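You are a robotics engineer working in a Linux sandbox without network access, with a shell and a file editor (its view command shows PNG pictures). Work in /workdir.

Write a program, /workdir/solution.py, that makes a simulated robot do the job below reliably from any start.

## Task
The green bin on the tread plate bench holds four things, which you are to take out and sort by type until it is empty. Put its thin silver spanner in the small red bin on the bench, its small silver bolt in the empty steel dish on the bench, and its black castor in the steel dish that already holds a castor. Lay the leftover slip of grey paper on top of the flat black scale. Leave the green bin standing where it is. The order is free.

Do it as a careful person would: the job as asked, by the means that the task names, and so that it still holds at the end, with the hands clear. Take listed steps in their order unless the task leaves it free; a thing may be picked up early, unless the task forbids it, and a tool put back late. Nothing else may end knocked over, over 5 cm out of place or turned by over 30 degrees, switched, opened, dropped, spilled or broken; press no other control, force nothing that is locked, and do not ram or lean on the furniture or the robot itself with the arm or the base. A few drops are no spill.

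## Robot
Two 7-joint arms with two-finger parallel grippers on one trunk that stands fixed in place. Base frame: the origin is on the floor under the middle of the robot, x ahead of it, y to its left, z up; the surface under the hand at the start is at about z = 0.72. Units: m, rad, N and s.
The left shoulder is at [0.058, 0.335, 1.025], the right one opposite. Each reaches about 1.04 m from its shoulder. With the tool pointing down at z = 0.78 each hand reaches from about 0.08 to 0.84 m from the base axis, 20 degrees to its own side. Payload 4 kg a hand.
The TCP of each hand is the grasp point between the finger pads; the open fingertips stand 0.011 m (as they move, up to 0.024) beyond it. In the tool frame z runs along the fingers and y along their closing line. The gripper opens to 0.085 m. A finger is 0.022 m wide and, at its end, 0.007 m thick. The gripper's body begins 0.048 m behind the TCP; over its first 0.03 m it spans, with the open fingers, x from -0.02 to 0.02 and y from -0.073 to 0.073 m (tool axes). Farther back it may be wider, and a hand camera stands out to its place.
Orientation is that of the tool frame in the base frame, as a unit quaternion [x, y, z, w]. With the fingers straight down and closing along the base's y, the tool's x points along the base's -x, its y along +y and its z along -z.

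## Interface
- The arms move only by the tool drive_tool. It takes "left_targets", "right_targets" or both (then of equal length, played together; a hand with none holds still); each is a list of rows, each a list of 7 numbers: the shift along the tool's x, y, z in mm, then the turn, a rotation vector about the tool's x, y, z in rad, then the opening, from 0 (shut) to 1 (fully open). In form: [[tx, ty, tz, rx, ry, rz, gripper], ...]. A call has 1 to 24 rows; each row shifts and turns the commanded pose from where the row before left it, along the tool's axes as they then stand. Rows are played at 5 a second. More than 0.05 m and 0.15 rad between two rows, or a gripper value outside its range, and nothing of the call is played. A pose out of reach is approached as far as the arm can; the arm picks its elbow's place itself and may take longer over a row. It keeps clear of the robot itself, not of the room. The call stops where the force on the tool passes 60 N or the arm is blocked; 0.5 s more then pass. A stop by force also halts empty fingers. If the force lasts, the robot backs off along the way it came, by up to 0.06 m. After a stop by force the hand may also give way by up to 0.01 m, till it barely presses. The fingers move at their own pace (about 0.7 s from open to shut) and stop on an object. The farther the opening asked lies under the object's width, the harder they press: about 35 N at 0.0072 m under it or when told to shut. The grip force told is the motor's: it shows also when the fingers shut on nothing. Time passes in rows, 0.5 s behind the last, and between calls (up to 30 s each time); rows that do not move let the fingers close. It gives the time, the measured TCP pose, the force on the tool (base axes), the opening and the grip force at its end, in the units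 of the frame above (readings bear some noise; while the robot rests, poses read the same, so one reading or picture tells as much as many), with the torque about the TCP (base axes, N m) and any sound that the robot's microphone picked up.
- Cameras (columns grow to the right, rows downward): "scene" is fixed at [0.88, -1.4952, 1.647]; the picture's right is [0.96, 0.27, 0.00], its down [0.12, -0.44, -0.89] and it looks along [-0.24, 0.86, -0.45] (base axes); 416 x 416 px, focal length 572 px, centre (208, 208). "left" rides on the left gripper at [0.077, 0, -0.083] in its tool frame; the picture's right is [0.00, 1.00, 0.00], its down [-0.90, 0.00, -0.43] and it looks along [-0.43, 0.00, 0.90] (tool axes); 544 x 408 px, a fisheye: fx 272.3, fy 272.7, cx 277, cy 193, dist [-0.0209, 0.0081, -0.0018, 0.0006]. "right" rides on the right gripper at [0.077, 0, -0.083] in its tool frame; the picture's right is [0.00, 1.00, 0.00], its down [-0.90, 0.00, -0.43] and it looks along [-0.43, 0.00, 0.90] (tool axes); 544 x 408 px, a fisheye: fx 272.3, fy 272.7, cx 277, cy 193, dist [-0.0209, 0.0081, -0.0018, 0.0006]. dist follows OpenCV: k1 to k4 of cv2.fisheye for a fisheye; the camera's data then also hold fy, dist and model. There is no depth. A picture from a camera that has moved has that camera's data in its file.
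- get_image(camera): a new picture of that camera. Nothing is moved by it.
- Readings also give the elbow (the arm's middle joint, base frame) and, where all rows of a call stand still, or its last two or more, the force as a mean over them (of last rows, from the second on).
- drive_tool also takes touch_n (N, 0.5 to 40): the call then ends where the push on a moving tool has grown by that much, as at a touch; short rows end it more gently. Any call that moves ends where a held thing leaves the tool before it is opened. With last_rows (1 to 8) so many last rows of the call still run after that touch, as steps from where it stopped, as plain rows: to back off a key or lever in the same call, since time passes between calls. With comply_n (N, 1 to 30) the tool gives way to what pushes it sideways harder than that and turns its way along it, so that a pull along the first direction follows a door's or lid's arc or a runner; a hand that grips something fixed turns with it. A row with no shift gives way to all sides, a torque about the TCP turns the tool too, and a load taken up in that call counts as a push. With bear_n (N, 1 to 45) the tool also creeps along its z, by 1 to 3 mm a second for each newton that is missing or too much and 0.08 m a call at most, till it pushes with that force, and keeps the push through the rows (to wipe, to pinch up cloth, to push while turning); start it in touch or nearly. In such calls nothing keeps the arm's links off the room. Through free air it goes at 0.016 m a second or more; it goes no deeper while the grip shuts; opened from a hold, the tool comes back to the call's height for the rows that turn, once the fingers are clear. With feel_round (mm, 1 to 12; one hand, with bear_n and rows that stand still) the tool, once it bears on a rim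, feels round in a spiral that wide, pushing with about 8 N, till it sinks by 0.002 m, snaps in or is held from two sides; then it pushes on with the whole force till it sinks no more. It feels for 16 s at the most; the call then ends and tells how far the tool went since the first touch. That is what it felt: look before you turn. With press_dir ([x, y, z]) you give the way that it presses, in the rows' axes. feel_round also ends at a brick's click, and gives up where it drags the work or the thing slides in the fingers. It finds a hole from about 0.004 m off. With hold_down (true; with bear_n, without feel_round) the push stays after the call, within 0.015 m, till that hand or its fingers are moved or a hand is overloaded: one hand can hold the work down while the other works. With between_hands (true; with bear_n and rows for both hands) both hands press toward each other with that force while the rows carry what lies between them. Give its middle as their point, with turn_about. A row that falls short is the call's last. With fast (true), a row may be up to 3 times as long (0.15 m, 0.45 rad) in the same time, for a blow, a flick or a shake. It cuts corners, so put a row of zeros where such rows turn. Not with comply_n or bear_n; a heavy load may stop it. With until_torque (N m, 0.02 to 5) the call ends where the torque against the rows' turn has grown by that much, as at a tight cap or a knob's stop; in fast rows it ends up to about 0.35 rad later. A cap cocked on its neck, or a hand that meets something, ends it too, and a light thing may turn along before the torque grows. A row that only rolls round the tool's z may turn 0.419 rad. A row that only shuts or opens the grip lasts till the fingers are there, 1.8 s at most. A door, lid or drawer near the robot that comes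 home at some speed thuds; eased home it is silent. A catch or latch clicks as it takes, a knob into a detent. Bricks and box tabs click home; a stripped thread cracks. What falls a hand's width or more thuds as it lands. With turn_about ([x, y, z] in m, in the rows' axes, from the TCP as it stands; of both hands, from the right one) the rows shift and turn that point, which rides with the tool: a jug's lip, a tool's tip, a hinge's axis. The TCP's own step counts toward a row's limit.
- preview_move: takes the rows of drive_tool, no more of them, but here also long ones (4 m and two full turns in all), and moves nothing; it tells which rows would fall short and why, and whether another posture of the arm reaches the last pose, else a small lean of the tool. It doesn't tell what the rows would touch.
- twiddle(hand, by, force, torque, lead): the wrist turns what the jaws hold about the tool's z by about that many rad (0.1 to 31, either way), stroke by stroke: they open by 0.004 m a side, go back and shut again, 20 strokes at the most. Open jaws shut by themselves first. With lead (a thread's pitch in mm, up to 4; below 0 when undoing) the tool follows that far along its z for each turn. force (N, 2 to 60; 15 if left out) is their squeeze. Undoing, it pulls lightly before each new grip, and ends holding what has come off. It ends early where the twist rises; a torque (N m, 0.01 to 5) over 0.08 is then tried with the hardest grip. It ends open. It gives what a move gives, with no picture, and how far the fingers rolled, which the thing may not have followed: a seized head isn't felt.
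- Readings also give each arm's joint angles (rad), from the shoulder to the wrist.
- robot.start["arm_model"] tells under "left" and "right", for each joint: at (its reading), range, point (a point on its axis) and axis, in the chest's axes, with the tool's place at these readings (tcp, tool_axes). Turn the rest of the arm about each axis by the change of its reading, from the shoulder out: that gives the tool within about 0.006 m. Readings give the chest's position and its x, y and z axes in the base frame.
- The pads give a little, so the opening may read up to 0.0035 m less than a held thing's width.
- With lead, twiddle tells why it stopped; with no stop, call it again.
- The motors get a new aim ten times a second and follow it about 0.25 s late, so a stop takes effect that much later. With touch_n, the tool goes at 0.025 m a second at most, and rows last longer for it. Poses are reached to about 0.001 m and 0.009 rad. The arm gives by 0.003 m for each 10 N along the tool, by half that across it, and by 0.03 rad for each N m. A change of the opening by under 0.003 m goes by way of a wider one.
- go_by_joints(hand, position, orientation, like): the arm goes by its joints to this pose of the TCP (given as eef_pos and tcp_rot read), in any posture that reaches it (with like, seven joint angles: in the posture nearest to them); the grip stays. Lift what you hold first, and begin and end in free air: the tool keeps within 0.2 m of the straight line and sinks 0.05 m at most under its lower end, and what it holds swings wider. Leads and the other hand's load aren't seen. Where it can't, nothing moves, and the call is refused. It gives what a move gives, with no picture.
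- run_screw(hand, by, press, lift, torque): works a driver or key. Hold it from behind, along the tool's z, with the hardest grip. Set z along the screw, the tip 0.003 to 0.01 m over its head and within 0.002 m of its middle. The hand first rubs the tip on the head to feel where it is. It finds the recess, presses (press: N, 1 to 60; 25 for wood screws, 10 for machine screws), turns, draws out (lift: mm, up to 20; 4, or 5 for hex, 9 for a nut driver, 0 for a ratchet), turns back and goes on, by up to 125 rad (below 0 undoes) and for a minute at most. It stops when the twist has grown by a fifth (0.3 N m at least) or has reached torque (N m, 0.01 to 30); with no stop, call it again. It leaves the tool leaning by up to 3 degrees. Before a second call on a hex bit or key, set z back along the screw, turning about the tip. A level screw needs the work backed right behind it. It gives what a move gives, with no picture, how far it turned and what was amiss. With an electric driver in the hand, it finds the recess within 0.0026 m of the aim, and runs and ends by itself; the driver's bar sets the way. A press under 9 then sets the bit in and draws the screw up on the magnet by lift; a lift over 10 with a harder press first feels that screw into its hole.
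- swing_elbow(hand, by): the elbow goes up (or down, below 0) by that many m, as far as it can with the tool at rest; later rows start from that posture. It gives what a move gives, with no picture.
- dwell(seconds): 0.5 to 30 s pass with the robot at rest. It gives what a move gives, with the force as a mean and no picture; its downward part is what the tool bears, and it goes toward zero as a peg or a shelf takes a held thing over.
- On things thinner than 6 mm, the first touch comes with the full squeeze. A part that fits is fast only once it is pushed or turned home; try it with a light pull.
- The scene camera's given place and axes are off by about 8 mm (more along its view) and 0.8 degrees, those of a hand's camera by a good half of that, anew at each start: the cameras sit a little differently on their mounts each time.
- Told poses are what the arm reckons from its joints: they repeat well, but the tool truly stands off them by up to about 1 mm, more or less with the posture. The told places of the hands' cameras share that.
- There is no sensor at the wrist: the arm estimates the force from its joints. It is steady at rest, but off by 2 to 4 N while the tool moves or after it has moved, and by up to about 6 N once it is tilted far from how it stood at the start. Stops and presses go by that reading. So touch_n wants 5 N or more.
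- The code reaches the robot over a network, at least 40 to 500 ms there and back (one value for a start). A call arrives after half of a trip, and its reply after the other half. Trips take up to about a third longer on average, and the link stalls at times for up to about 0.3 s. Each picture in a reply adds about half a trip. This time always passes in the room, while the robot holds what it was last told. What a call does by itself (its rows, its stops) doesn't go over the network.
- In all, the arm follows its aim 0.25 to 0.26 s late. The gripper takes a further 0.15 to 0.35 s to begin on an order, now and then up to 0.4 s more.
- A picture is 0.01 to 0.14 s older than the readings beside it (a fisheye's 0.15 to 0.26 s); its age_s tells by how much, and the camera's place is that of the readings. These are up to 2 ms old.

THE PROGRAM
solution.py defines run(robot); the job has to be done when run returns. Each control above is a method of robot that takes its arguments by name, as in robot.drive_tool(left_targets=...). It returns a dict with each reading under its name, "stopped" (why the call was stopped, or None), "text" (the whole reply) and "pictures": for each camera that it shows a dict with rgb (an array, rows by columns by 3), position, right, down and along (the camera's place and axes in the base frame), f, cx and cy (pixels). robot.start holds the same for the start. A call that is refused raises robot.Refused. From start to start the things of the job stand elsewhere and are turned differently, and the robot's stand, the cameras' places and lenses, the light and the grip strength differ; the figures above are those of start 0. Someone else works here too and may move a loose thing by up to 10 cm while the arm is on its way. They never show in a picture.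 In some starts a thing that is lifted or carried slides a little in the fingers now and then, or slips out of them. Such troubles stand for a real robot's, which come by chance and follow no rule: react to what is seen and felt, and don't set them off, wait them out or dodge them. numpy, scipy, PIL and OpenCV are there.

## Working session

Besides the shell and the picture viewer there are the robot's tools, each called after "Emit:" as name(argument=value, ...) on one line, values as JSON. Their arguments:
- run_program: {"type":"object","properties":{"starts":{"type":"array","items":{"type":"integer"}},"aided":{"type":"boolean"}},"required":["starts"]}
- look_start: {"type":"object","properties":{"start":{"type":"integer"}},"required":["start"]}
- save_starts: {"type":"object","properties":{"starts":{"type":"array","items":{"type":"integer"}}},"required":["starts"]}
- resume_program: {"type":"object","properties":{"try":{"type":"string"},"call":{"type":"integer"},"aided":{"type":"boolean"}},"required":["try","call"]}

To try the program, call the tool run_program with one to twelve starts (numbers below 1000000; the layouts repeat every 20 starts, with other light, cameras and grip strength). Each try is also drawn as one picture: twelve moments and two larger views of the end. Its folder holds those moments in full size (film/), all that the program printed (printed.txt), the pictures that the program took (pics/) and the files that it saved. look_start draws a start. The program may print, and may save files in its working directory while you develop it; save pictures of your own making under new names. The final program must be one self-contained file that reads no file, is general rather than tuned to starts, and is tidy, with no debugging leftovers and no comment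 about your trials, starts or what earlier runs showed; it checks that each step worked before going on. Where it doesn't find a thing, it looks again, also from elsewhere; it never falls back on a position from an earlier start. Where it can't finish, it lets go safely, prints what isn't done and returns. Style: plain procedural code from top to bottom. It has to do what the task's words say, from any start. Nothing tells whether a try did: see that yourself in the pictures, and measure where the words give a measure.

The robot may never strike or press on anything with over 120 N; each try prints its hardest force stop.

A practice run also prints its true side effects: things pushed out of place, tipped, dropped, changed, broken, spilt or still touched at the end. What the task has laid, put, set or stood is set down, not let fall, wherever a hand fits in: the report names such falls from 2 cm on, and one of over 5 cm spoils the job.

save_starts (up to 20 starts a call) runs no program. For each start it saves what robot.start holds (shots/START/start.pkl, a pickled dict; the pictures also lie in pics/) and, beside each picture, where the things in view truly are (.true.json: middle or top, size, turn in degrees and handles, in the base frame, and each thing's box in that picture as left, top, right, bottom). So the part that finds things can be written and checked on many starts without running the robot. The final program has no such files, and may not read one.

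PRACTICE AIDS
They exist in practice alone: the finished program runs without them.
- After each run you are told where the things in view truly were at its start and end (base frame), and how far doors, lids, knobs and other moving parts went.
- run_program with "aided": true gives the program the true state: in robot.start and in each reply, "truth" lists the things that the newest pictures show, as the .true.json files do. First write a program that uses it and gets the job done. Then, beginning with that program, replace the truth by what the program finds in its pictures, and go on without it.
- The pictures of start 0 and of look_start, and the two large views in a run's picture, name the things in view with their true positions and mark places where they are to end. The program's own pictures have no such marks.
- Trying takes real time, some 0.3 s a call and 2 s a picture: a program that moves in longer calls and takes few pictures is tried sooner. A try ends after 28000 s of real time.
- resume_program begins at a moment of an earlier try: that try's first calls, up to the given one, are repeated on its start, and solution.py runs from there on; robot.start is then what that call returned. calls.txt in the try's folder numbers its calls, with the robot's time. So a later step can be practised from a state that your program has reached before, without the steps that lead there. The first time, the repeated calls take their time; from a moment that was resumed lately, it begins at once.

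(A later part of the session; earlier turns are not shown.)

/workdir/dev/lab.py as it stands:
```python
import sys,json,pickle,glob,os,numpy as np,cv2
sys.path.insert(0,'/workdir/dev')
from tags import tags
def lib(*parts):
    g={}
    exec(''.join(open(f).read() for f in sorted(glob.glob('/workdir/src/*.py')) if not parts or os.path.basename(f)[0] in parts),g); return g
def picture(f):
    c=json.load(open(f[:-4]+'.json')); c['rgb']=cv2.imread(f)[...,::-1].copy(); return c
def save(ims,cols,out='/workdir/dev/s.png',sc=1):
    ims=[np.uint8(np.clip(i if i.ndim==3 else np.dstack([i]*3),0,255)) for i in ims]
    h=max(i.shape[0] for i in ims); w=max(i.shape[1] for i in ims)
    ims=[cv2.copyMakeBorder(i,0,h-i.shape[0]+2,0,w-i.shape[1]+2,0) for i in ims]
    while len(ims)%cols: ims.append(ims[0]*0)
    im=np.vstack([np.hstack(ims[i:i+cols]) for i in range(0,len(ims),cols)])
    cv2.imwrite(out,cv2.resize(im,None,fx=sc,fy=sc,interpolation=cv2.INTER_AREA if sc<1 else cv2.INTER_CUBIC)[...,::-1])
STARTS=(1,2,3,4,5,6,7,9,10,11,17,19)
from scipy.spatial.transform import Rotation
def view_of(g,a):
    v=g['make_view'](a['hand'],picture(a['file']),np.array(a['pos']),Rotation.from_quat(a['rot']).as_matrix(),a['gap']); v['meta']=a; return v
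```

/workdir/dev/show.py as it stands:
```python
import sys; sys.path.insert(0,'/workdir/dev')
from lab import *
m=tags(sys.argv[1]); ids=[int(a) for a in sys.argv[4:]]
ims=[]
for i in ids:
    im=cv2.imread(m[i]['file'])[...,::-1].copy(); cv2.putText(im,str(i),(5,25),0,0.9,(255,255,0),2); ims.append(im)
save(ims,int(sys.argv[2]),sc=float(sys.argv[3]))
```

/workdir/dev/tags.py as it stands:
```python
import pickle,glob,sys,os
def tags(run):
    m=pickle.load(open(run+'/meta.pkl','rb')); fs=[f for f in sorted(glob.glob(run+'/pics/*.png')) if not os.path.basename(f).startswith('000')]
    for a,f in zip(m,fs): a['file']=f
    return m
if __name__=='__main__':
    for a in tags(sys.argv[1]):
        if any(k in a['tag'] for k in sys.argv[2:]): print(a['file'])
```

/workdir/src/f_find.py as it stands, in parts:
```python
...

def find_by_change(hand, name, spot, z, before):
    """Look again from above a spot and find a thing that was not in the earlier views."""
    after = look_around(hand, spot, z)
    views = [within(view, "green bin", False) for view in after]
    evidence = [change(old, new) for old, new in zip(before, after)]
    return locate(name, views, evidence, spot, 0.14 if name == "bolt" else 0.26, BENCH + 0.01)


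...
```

```bash
cd /workdir; grep -v '    fit' runs/010_start21/log.txt | cut -c1-260 | awk '$1>335' | grep -v 'find_fixture green'; grep -h 'EVENT\|RAISED' runs/010_start{29,37,22,23,26}/log.txt | cut -c1-220
```

```text
 340.4 find_fixture red bin <46,47,48> -> (([ 0.5804 -0.4109  0.72    5.7441  0.      0.    ], 1.189), ([ 0.5804 -0.4112  0.72    5.7451  0.      0.    ], 1.187)) 
 353.0 locate spanner <52,53,54> -> (spanner, [0.5989 0.0257 0.724  4.7014 0.     0.    ]) 
 353.0 plan_grasp spanner {position=[0.5699 0.022  0.749 ] opening=0.085 side=-0.029 width=0.015 yaw/lean=[-91.   0.  -0.]}
 365.4 touch_down right 0.02997 -> True tcp [0.5695 0.0232 0.735 ] gap 0.0853
 369.8 touch_down right 0.006 -> True tcp [0.5686 0.0232 0.7477] gap 0.0216
 374.1 take right {position=[0.5699 0.022  0.749 ] opening=0.085 side=-0.029 width=0.015 yaw/lean=[-91.   0.  -0.]} -> None tcp [0.5694 0.0242 0.7483] gap 0.0136
 380.4 EVENT stopped in row 16 (right hand): the held thing left the tool; the commanded pose is now the measured one [] tcp [ 0.5555 -0.3843  0.9184] gap 0.0000
 380.4 deliver RAISED RuntimeError('it slipped out of the fingers') tcp [ 0.5555 -0.3843  0.9184] gap 0.0000
 382.9 let_go right 0.012 -> None tcp [ 0.5549 -0.3814  0.9586] gap 0.0120
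 393.9 locate spanner <56,57,58> -> None 
 409.3 locate spanner <59,60,61> -> (spanner, [ 0.5585 -0.3524  0.8057  1.135  -0.2454  0.    ]) 
 409.3 plan_grasp spanner {position=[ 0.5485 -0.3502  0.8309] opening=0.053 side=-0.01 width=0.015 yaw/lean=[-115.   13.   -6.]}
 418.5 touch_down right 0.02014 -> False tcp [ 0.5485 -0.3494  0.8163] gap 0.0528
 419.8 take RAISED RuntimeError('the fingers did not close on it as they should') tcp [ 0.5487 -0.3497  0.8165] gap 0.0040
 423.5 let_go right 0.012 -> None tcp [ 0.5481 -0.3494  0.9197] gap 0.0159
 434.5 locate spanner <62,63,64> -> None 
 449.5 locate spanner <65,66,67> -> (spanner, [ 0.6373 -0.3914  0.724   5.7726  0.      0.    ]) 
 449.5 sort_out spanner -> True 
 478.1 find_fixture empty dish <68,69,70> -> (([ 0.5834 -0.188   0.72    0.      0.      0.    ], 1.302)) 
 491.3 locate bolt <74,75,76> -> (bolt, [ 0.5352 -0.0284  0.724   1.6444  0.      0.    ]) 
 491.3 plan_grasp bolt {position=[ 0.5452 -0.0277  0.749 ] opening=0.05 side=0.01 width=0.012 yaw/lean=[-86.   0.  -0.]}
 502.7 touch_down right 0.01961 -> True tcp [ 0.5455 -0.0269  0.7447] gap 0.0500
 507.6 touch_down right 0.006 -> True tcp [ 0.5456 -0.0265  0.748 ] gap 0.0180
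 511.7 take right {position=[ 0.5452 -0.0277  0.749 ] opening=0.05 side=0.01 width=0.012 yaw/lean=[-86.   0.  -0.]} -> None tcp [ 0.5471 -0.0261  0.7481] gap 0.0116
 516.6 find_fixture empty dish <77> -> (([ 0.5835 -0.1895  0.72    0.      0.      0.    ], 1.322)) 
 528.4 let_go right 0.014 -> None tcp [ 0.5844 -0.1894  0.9207] gap 0.0256
 528.4 deliver right bolt -> None tcp [ 0.5844 -0.1894  0.9207] gap 0.0256
 541.4 locate bolt <78,79,80> -> (bolt, [ 0.5839 -0.1896  0.734   1.5862  0.      0.    ]) 
 541.4 sort_out bolt -> True 
```

View /workdir/runs/010_start21/film.png

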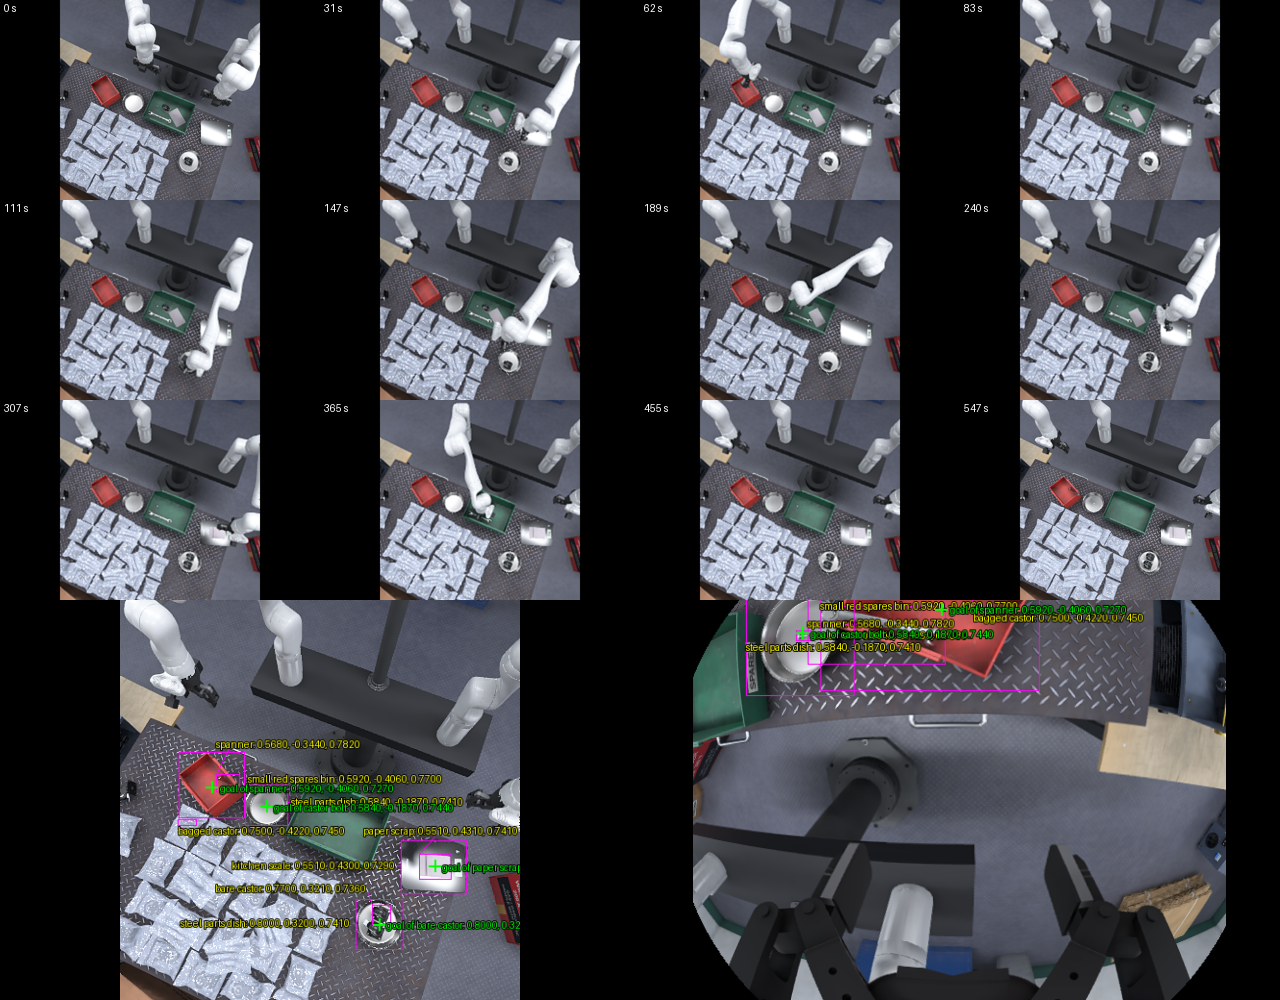

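```bash
cd /workdir; python dev/show.py runs/010_start21 3 0.85 46 47 48 59 60 61 65 66 67; python - <<'EOF'
import sys; sys.path.insert(0,'dev')
from lab import *
m=tags('runs/010_start21')
for i in (59,60,61,65,66,67):
    print(i,[t for t in m[i]['truth'] if t['name'] in('spanner',)][:1] if m[i]['truth'] and isinstance(m[i]['truth'][0],dict) and 'name' in m[i]['truth'][0] else str(m[i]['truth'])[:300])
EOF
grep -n 'fit spanner <59\|fit spanner <65' runs/010_start21/log.txt | cut -c1-140; tail -n 60 runs/010_start21/calls.txt | head -12 | cut -c1-200
```

```text
59 [{'name': 'spanner', 'centre': [0.564, -0.343, 0.782], 'size': [0.174, 0.03, 0.009], 'yaw': -115.0, 'tilt': 140, 'foot_top_z': [0.721, 0.842], 'handles': [[0.564, -0.344, 0.781]]}]
60 [{'name': 'spanner', 'centre': [0.564, -0.343, 0.782], 'size': [0.174, 0.03, 0.009], 'yaw': -115.0, 'tilt': 140, 'foot_top_z': [0.721, 0.842], 'handles': [[0.564, -0.344, 0.781]]}]
61 [{'name': 'spanner', 'centre': [0.564, -0.343, 0.782], 'size': [0.174, 0.03, 0.009], 'yaw': -115.0, 'tilt': 140, 'foot_top_z': [0.721, 0.842], 'handles': [[0.564, -0.344, 0.781]]}]
65 [{'name': 'spanner', 'centre': [0.568, -0.344, 0.782], 'size': [0.174, 0.03, 0.009], 'yaw': -107.0, 'tilt': 139, 'foot_top_z': [0.721, 0.842], 'handles': [[0.568, -0.344, 0.781]]}]
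66 [{'name': 'spanner', 'centre': [0.568, -0.344, 0.782], 'size': [0.174, 0.03, 0.009], 'yaw': -107.0, 'tilt': 139, 'foot_top_z': [0.721, 0.842], 'handles': [[0.568, -0.344, 0.781]]}]
67 [{'name': 'spanner', 'centre': [0.568, -0.344, 0.782], 'size': [0.174, 0.03, 0.009], 'yaw': -107.0, 'tilt': 139, 'foot_top_z': [0.721, 0.842], 'handles': [[0.568, -0.344, 0.781]]}]
115: 409.3     fit spanner <59,60,61> ([ 0.5585 -0.3524  0.8057  1.135  -0.2454  0.    ], 0.3604)
116: 409.3     fit spanner <59,60,61> ([ 0.5656 -0.344   0.724   1.0038  0.      0.    ], 0.1243)
117: 409.3     fit spanner <59,60,61> ([ 0.5682 -0.3274  0.8179  7.29    0.1649  0.    ], 0.1668)
118: 409.3     fit spanner <59,60,61> ([ 0.575  -0.3271  0.724   7.324   0.      0.    ], 0.1255)
133: 449.5     fit spanner <65,66,67> ([ 0.6358 -0.3761  0.7433  6.046  -0.3904  0.    ], 0.4359)
134: 449.5     fit spanner <65,66,67> ([ 0.6373 -0.3914  0.724   5.7726  0.      0.    ], 0.4324)
135: 449.5     fit spanner <65,66,67> ([ 0.6279 -0.3189  0.7065  9.157   0.65    0.    ], 0.3365)
136: 449.5     fit spanner <65,66,67> ([ 0.629  -0.3192  0.72    8.9936  0.      0.    ], 0.2634)
193 427.7 s get_image
194 431.1 s drive_tool
195 431.1 s get_image
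196 434.5 s drive_tool
197 434.6 s get_image
198 440.9 s drive_tool
199 442.6 s drive_tool
200 442.7 s get_image
201 446.1 s drive_tool
202 446.1 s get_image
203 449.5 s drive_tool
204 449.6 s get_image
```

View /workdir/dev/s.png

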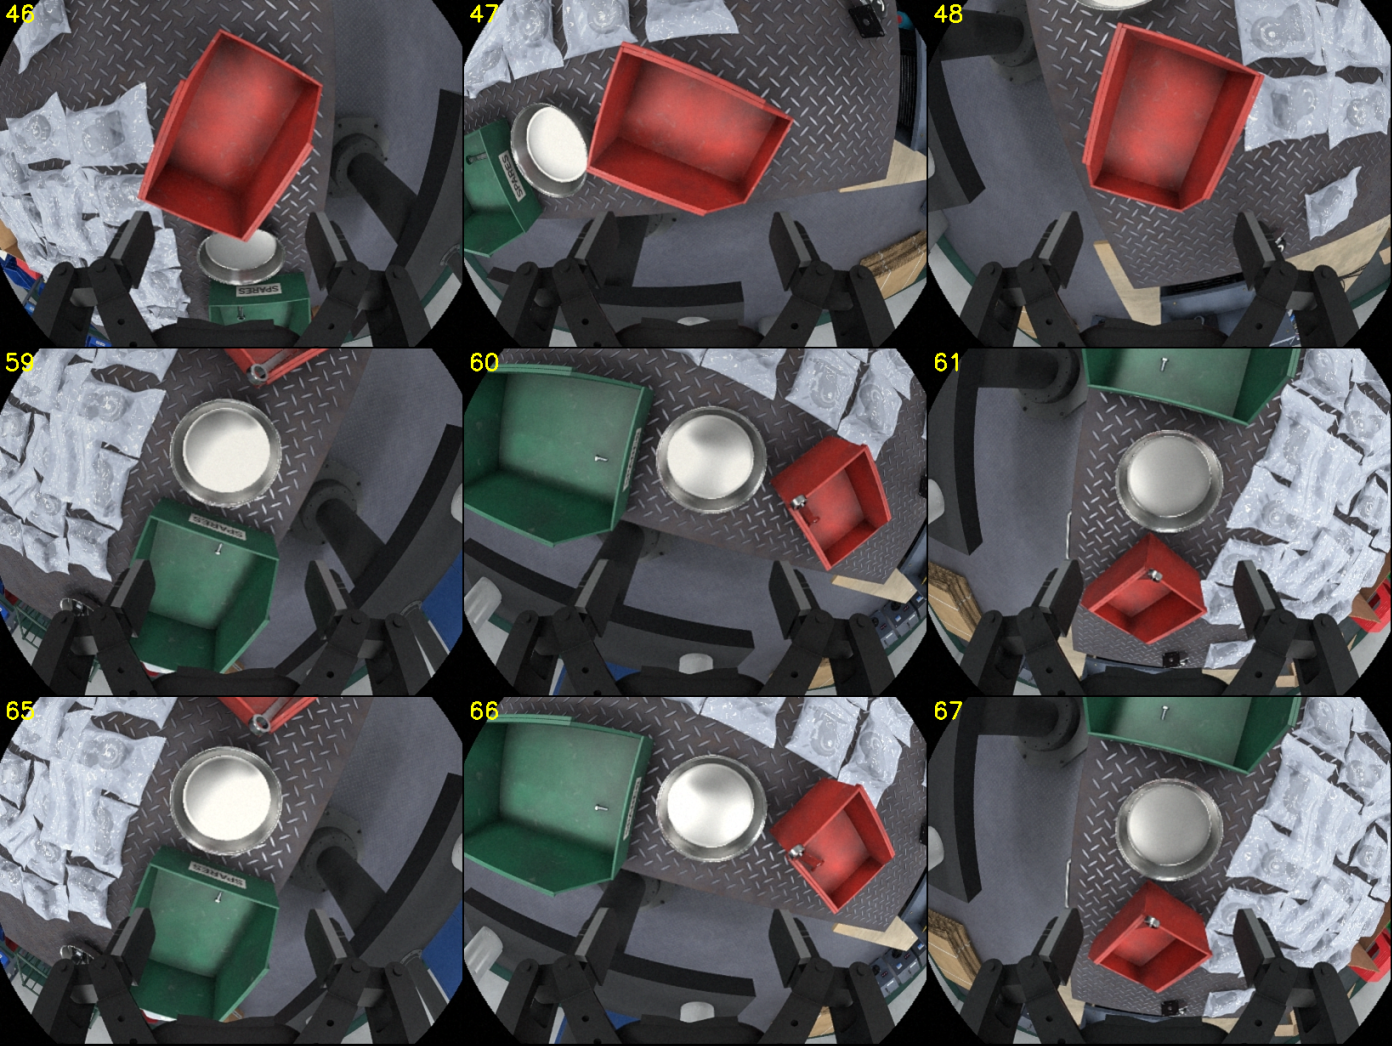

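```bash
cd /workdir
for s in 29 37 22 23 26; do grep -B4 'locate' runs/010_start$s/log.txt | grep 'fit\|locate' | awk '/fit/{q=$NF; gsub(/\)/,"",q); if(q+0>b)b=q+0} /locate/{printf "%s %.2f | ", $3, b; b=0}'; echo; done
cat > dev/t8.py <<'EOF'
import sys; sys.path.insert(0,'/workdir/dev')
from lab import *
g=lib(*'abcdefgh'); ims=[]
for s in (29,37,22):
    m=tags(f'runs/010_start{s}'); g['MOUNT'].update(m[-1]['mount'])
    after=[i for i,a in enumerate(m) if 'find_by_change' in a['tag'] and a['hand']=='right'][1]
    before=[i for i,a in enumerate(m) if a['hand']=='right' and np.linalg.norm(np.subtract(a['pos'],m[after]['pos']))<0.005 and abs(np.dot(a['rot'],m[after]['rot']))>0.999][0]
    b,a=view_of(g,m[before]),view_of(g,m[after])
    r,gg,_=cv2.split(g['blur'](a['rgb'],0.8)); c=np.s_[30:260,110:440]
    ims+=[a['rgb'][c],g['change'](b,a)[c]*255,((r-gg)/(r+gg+12))[c]*400]
save(ims,3,sc=1.2)
EOF
python dev/t8.py
```

```text
castor 0.22 | castor 0.28 | paper 0.71 | paper 0.52 | spanner 0.64 | spanner 0.50 | bolt 0.64 | bolt 0.43 | 
castor 0.24 | castor 0.28 | paper 0.84 | paper 0.54 | spanner 0.66 | spanner 0.52 | bolt 0.65 | bolt 0.21 | bolt 0.19 | bolt 0.45 | 
castor 0.23 | castor 0.32 | paper 0.83 | paper 0.56 | spanner 0.61 | spanner 0.55 | bolt 0.61 | bolt 0.59 | 
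castor 0.24 | castor 0.29 | paper 0.84 | paper 0.56 | spanner 0.71 | spanner 0.49 | bolt 0.64 | bolt 0.55 | 
castor 0.21 | castor 0.31 | paper 0.70 | paper 0.55 | spanner 0.69 | spanner 0.59 | bolt 0.67 | bolt 0.58 | 
```

View /workdir/dev/s.png

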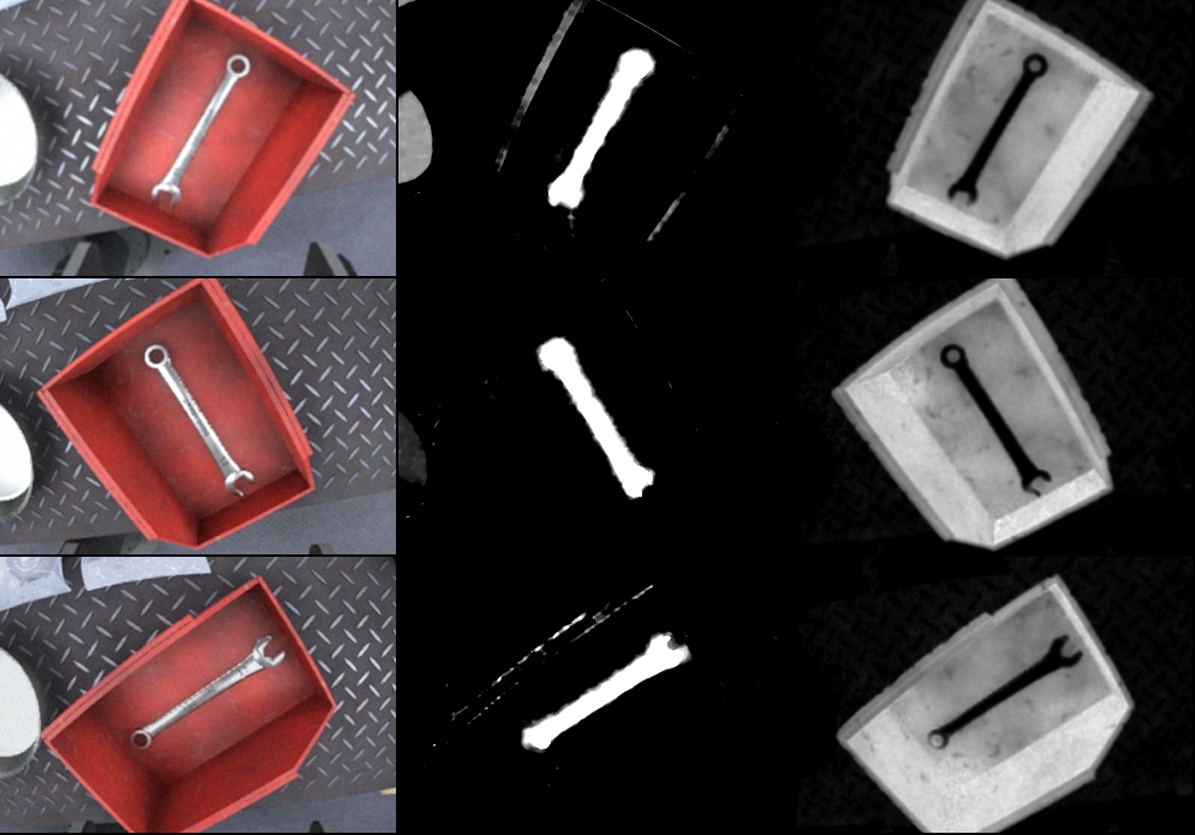

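```bash
cd /workdir; cat > dev/t8.py <<'EOF'
import sys; sys.path.insert(0,'/workdir/dev')
from lab import *
g=lib(*'abcdefgh'); ims=[]
m=tags(f'runs/010_start37'); g['MOUNT'].update(m[-1]['mount'])
for after in [i for i,a in enumerate(m) if 'find_by_change' in a['tag'] and a['hand']=='right'][3:6]:
    before=[i for i,a in enumerate(m[:after]) if a['hand']=='right' and np.linalg.norm(np.subtract(a['pos'],m[after]['pos']))<0.005 and abs(np.dot(a['rot'],m[after]['rot']))>0.999][-1]
    b,a=view_of(g,m[before]),view_of(g,m[after]); c=np.s_[40:240,150:400]
    ims+=[b['rgb'][c],a['rgb'][c],g['change'](b,a)[c]*255]
    print(before,after,np.median(a['rgb']/(b['rgb']+1)),b['rgb'][c].max(),np.percentile(b['rgb'][c],90),np.percentile(a['rgb'][c],90))
save(ims,3,sc=1.4)
EOF
python dev/t8.py; grep 'fit castor' runs/010_start{29,37,22}/log.txt | awk '$2>200' | cut -c10-140 | awk '$NF+0>0.35' | head -20
```

```text
61 71 0.9117647 255.0 254.0 251.0
62 72 1.08 255.0 228.0 246.0
63 73 1.06 255.0 176.0 187.0
start29/log.txt: 203.4     fit castor <27> ([0.4756 0.0518 0.724  4.7321 0.     0.0063], 0.6648)
start29/log.txt: 235.6     fit castor <29,30,31> ([0.7218 0.3195 0.7394 4.5666 0.     0.1041], 0.4049)
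start29/log.txt: 235.6     fit castor <29,30,31> ([0.7212 0.321  0.734  4.5783 0.     0.1019], 0.4055)
start37/log.txt: 208.1     fit castor <27> ([ 0.4251  0.0525  0.724   4.7926  0.     -0.0626], 0.5669)
start37/log.txt: 250.1     fit castor <29,30,31> ([ 0.6732  0.3216  0.7433  1.7683  0.     -0.1962], 0.3625)
start37/log.txt: 250.1     fit castor <29,30,31> ([0.671  0.3192 0.734  1.6158 0.     0.0097], 0.4234)
start37/log.txt: 250.1     fit castor <29,30,31> ([0.671  0.3194 0.7336 2.4587 0.     2.3035], 0.3631)
start37/log.txt: 250.1     fit castor <29,30,31> ([0.6711 0.3197 0.734  2.4268 0.     2.3176], 0.3618)
start22/log.txt: 218.6     fit castor <29,30,31> ([ 0.7707  0.3725  0.7368  9.885   0.     -0.5198], 0.4095)
start22/log.txt: 218.6     fit castor <29,30,31> ([ 0.7705  0.3728  0.734   9.8301  0.     -0.4721], 0.4051)
start22/log.txt: 218.6     fit castor <29,30,31> ([ 0.7706  0.3725  0.7362  3.4231  0.     -0.3493], 0.4064)
start22/log.txt: 218.6     fit castor <29,30,31> ([ 0.7704  0.3731  0.734   3.4317  0.     -0.3727], 0.4024)
```

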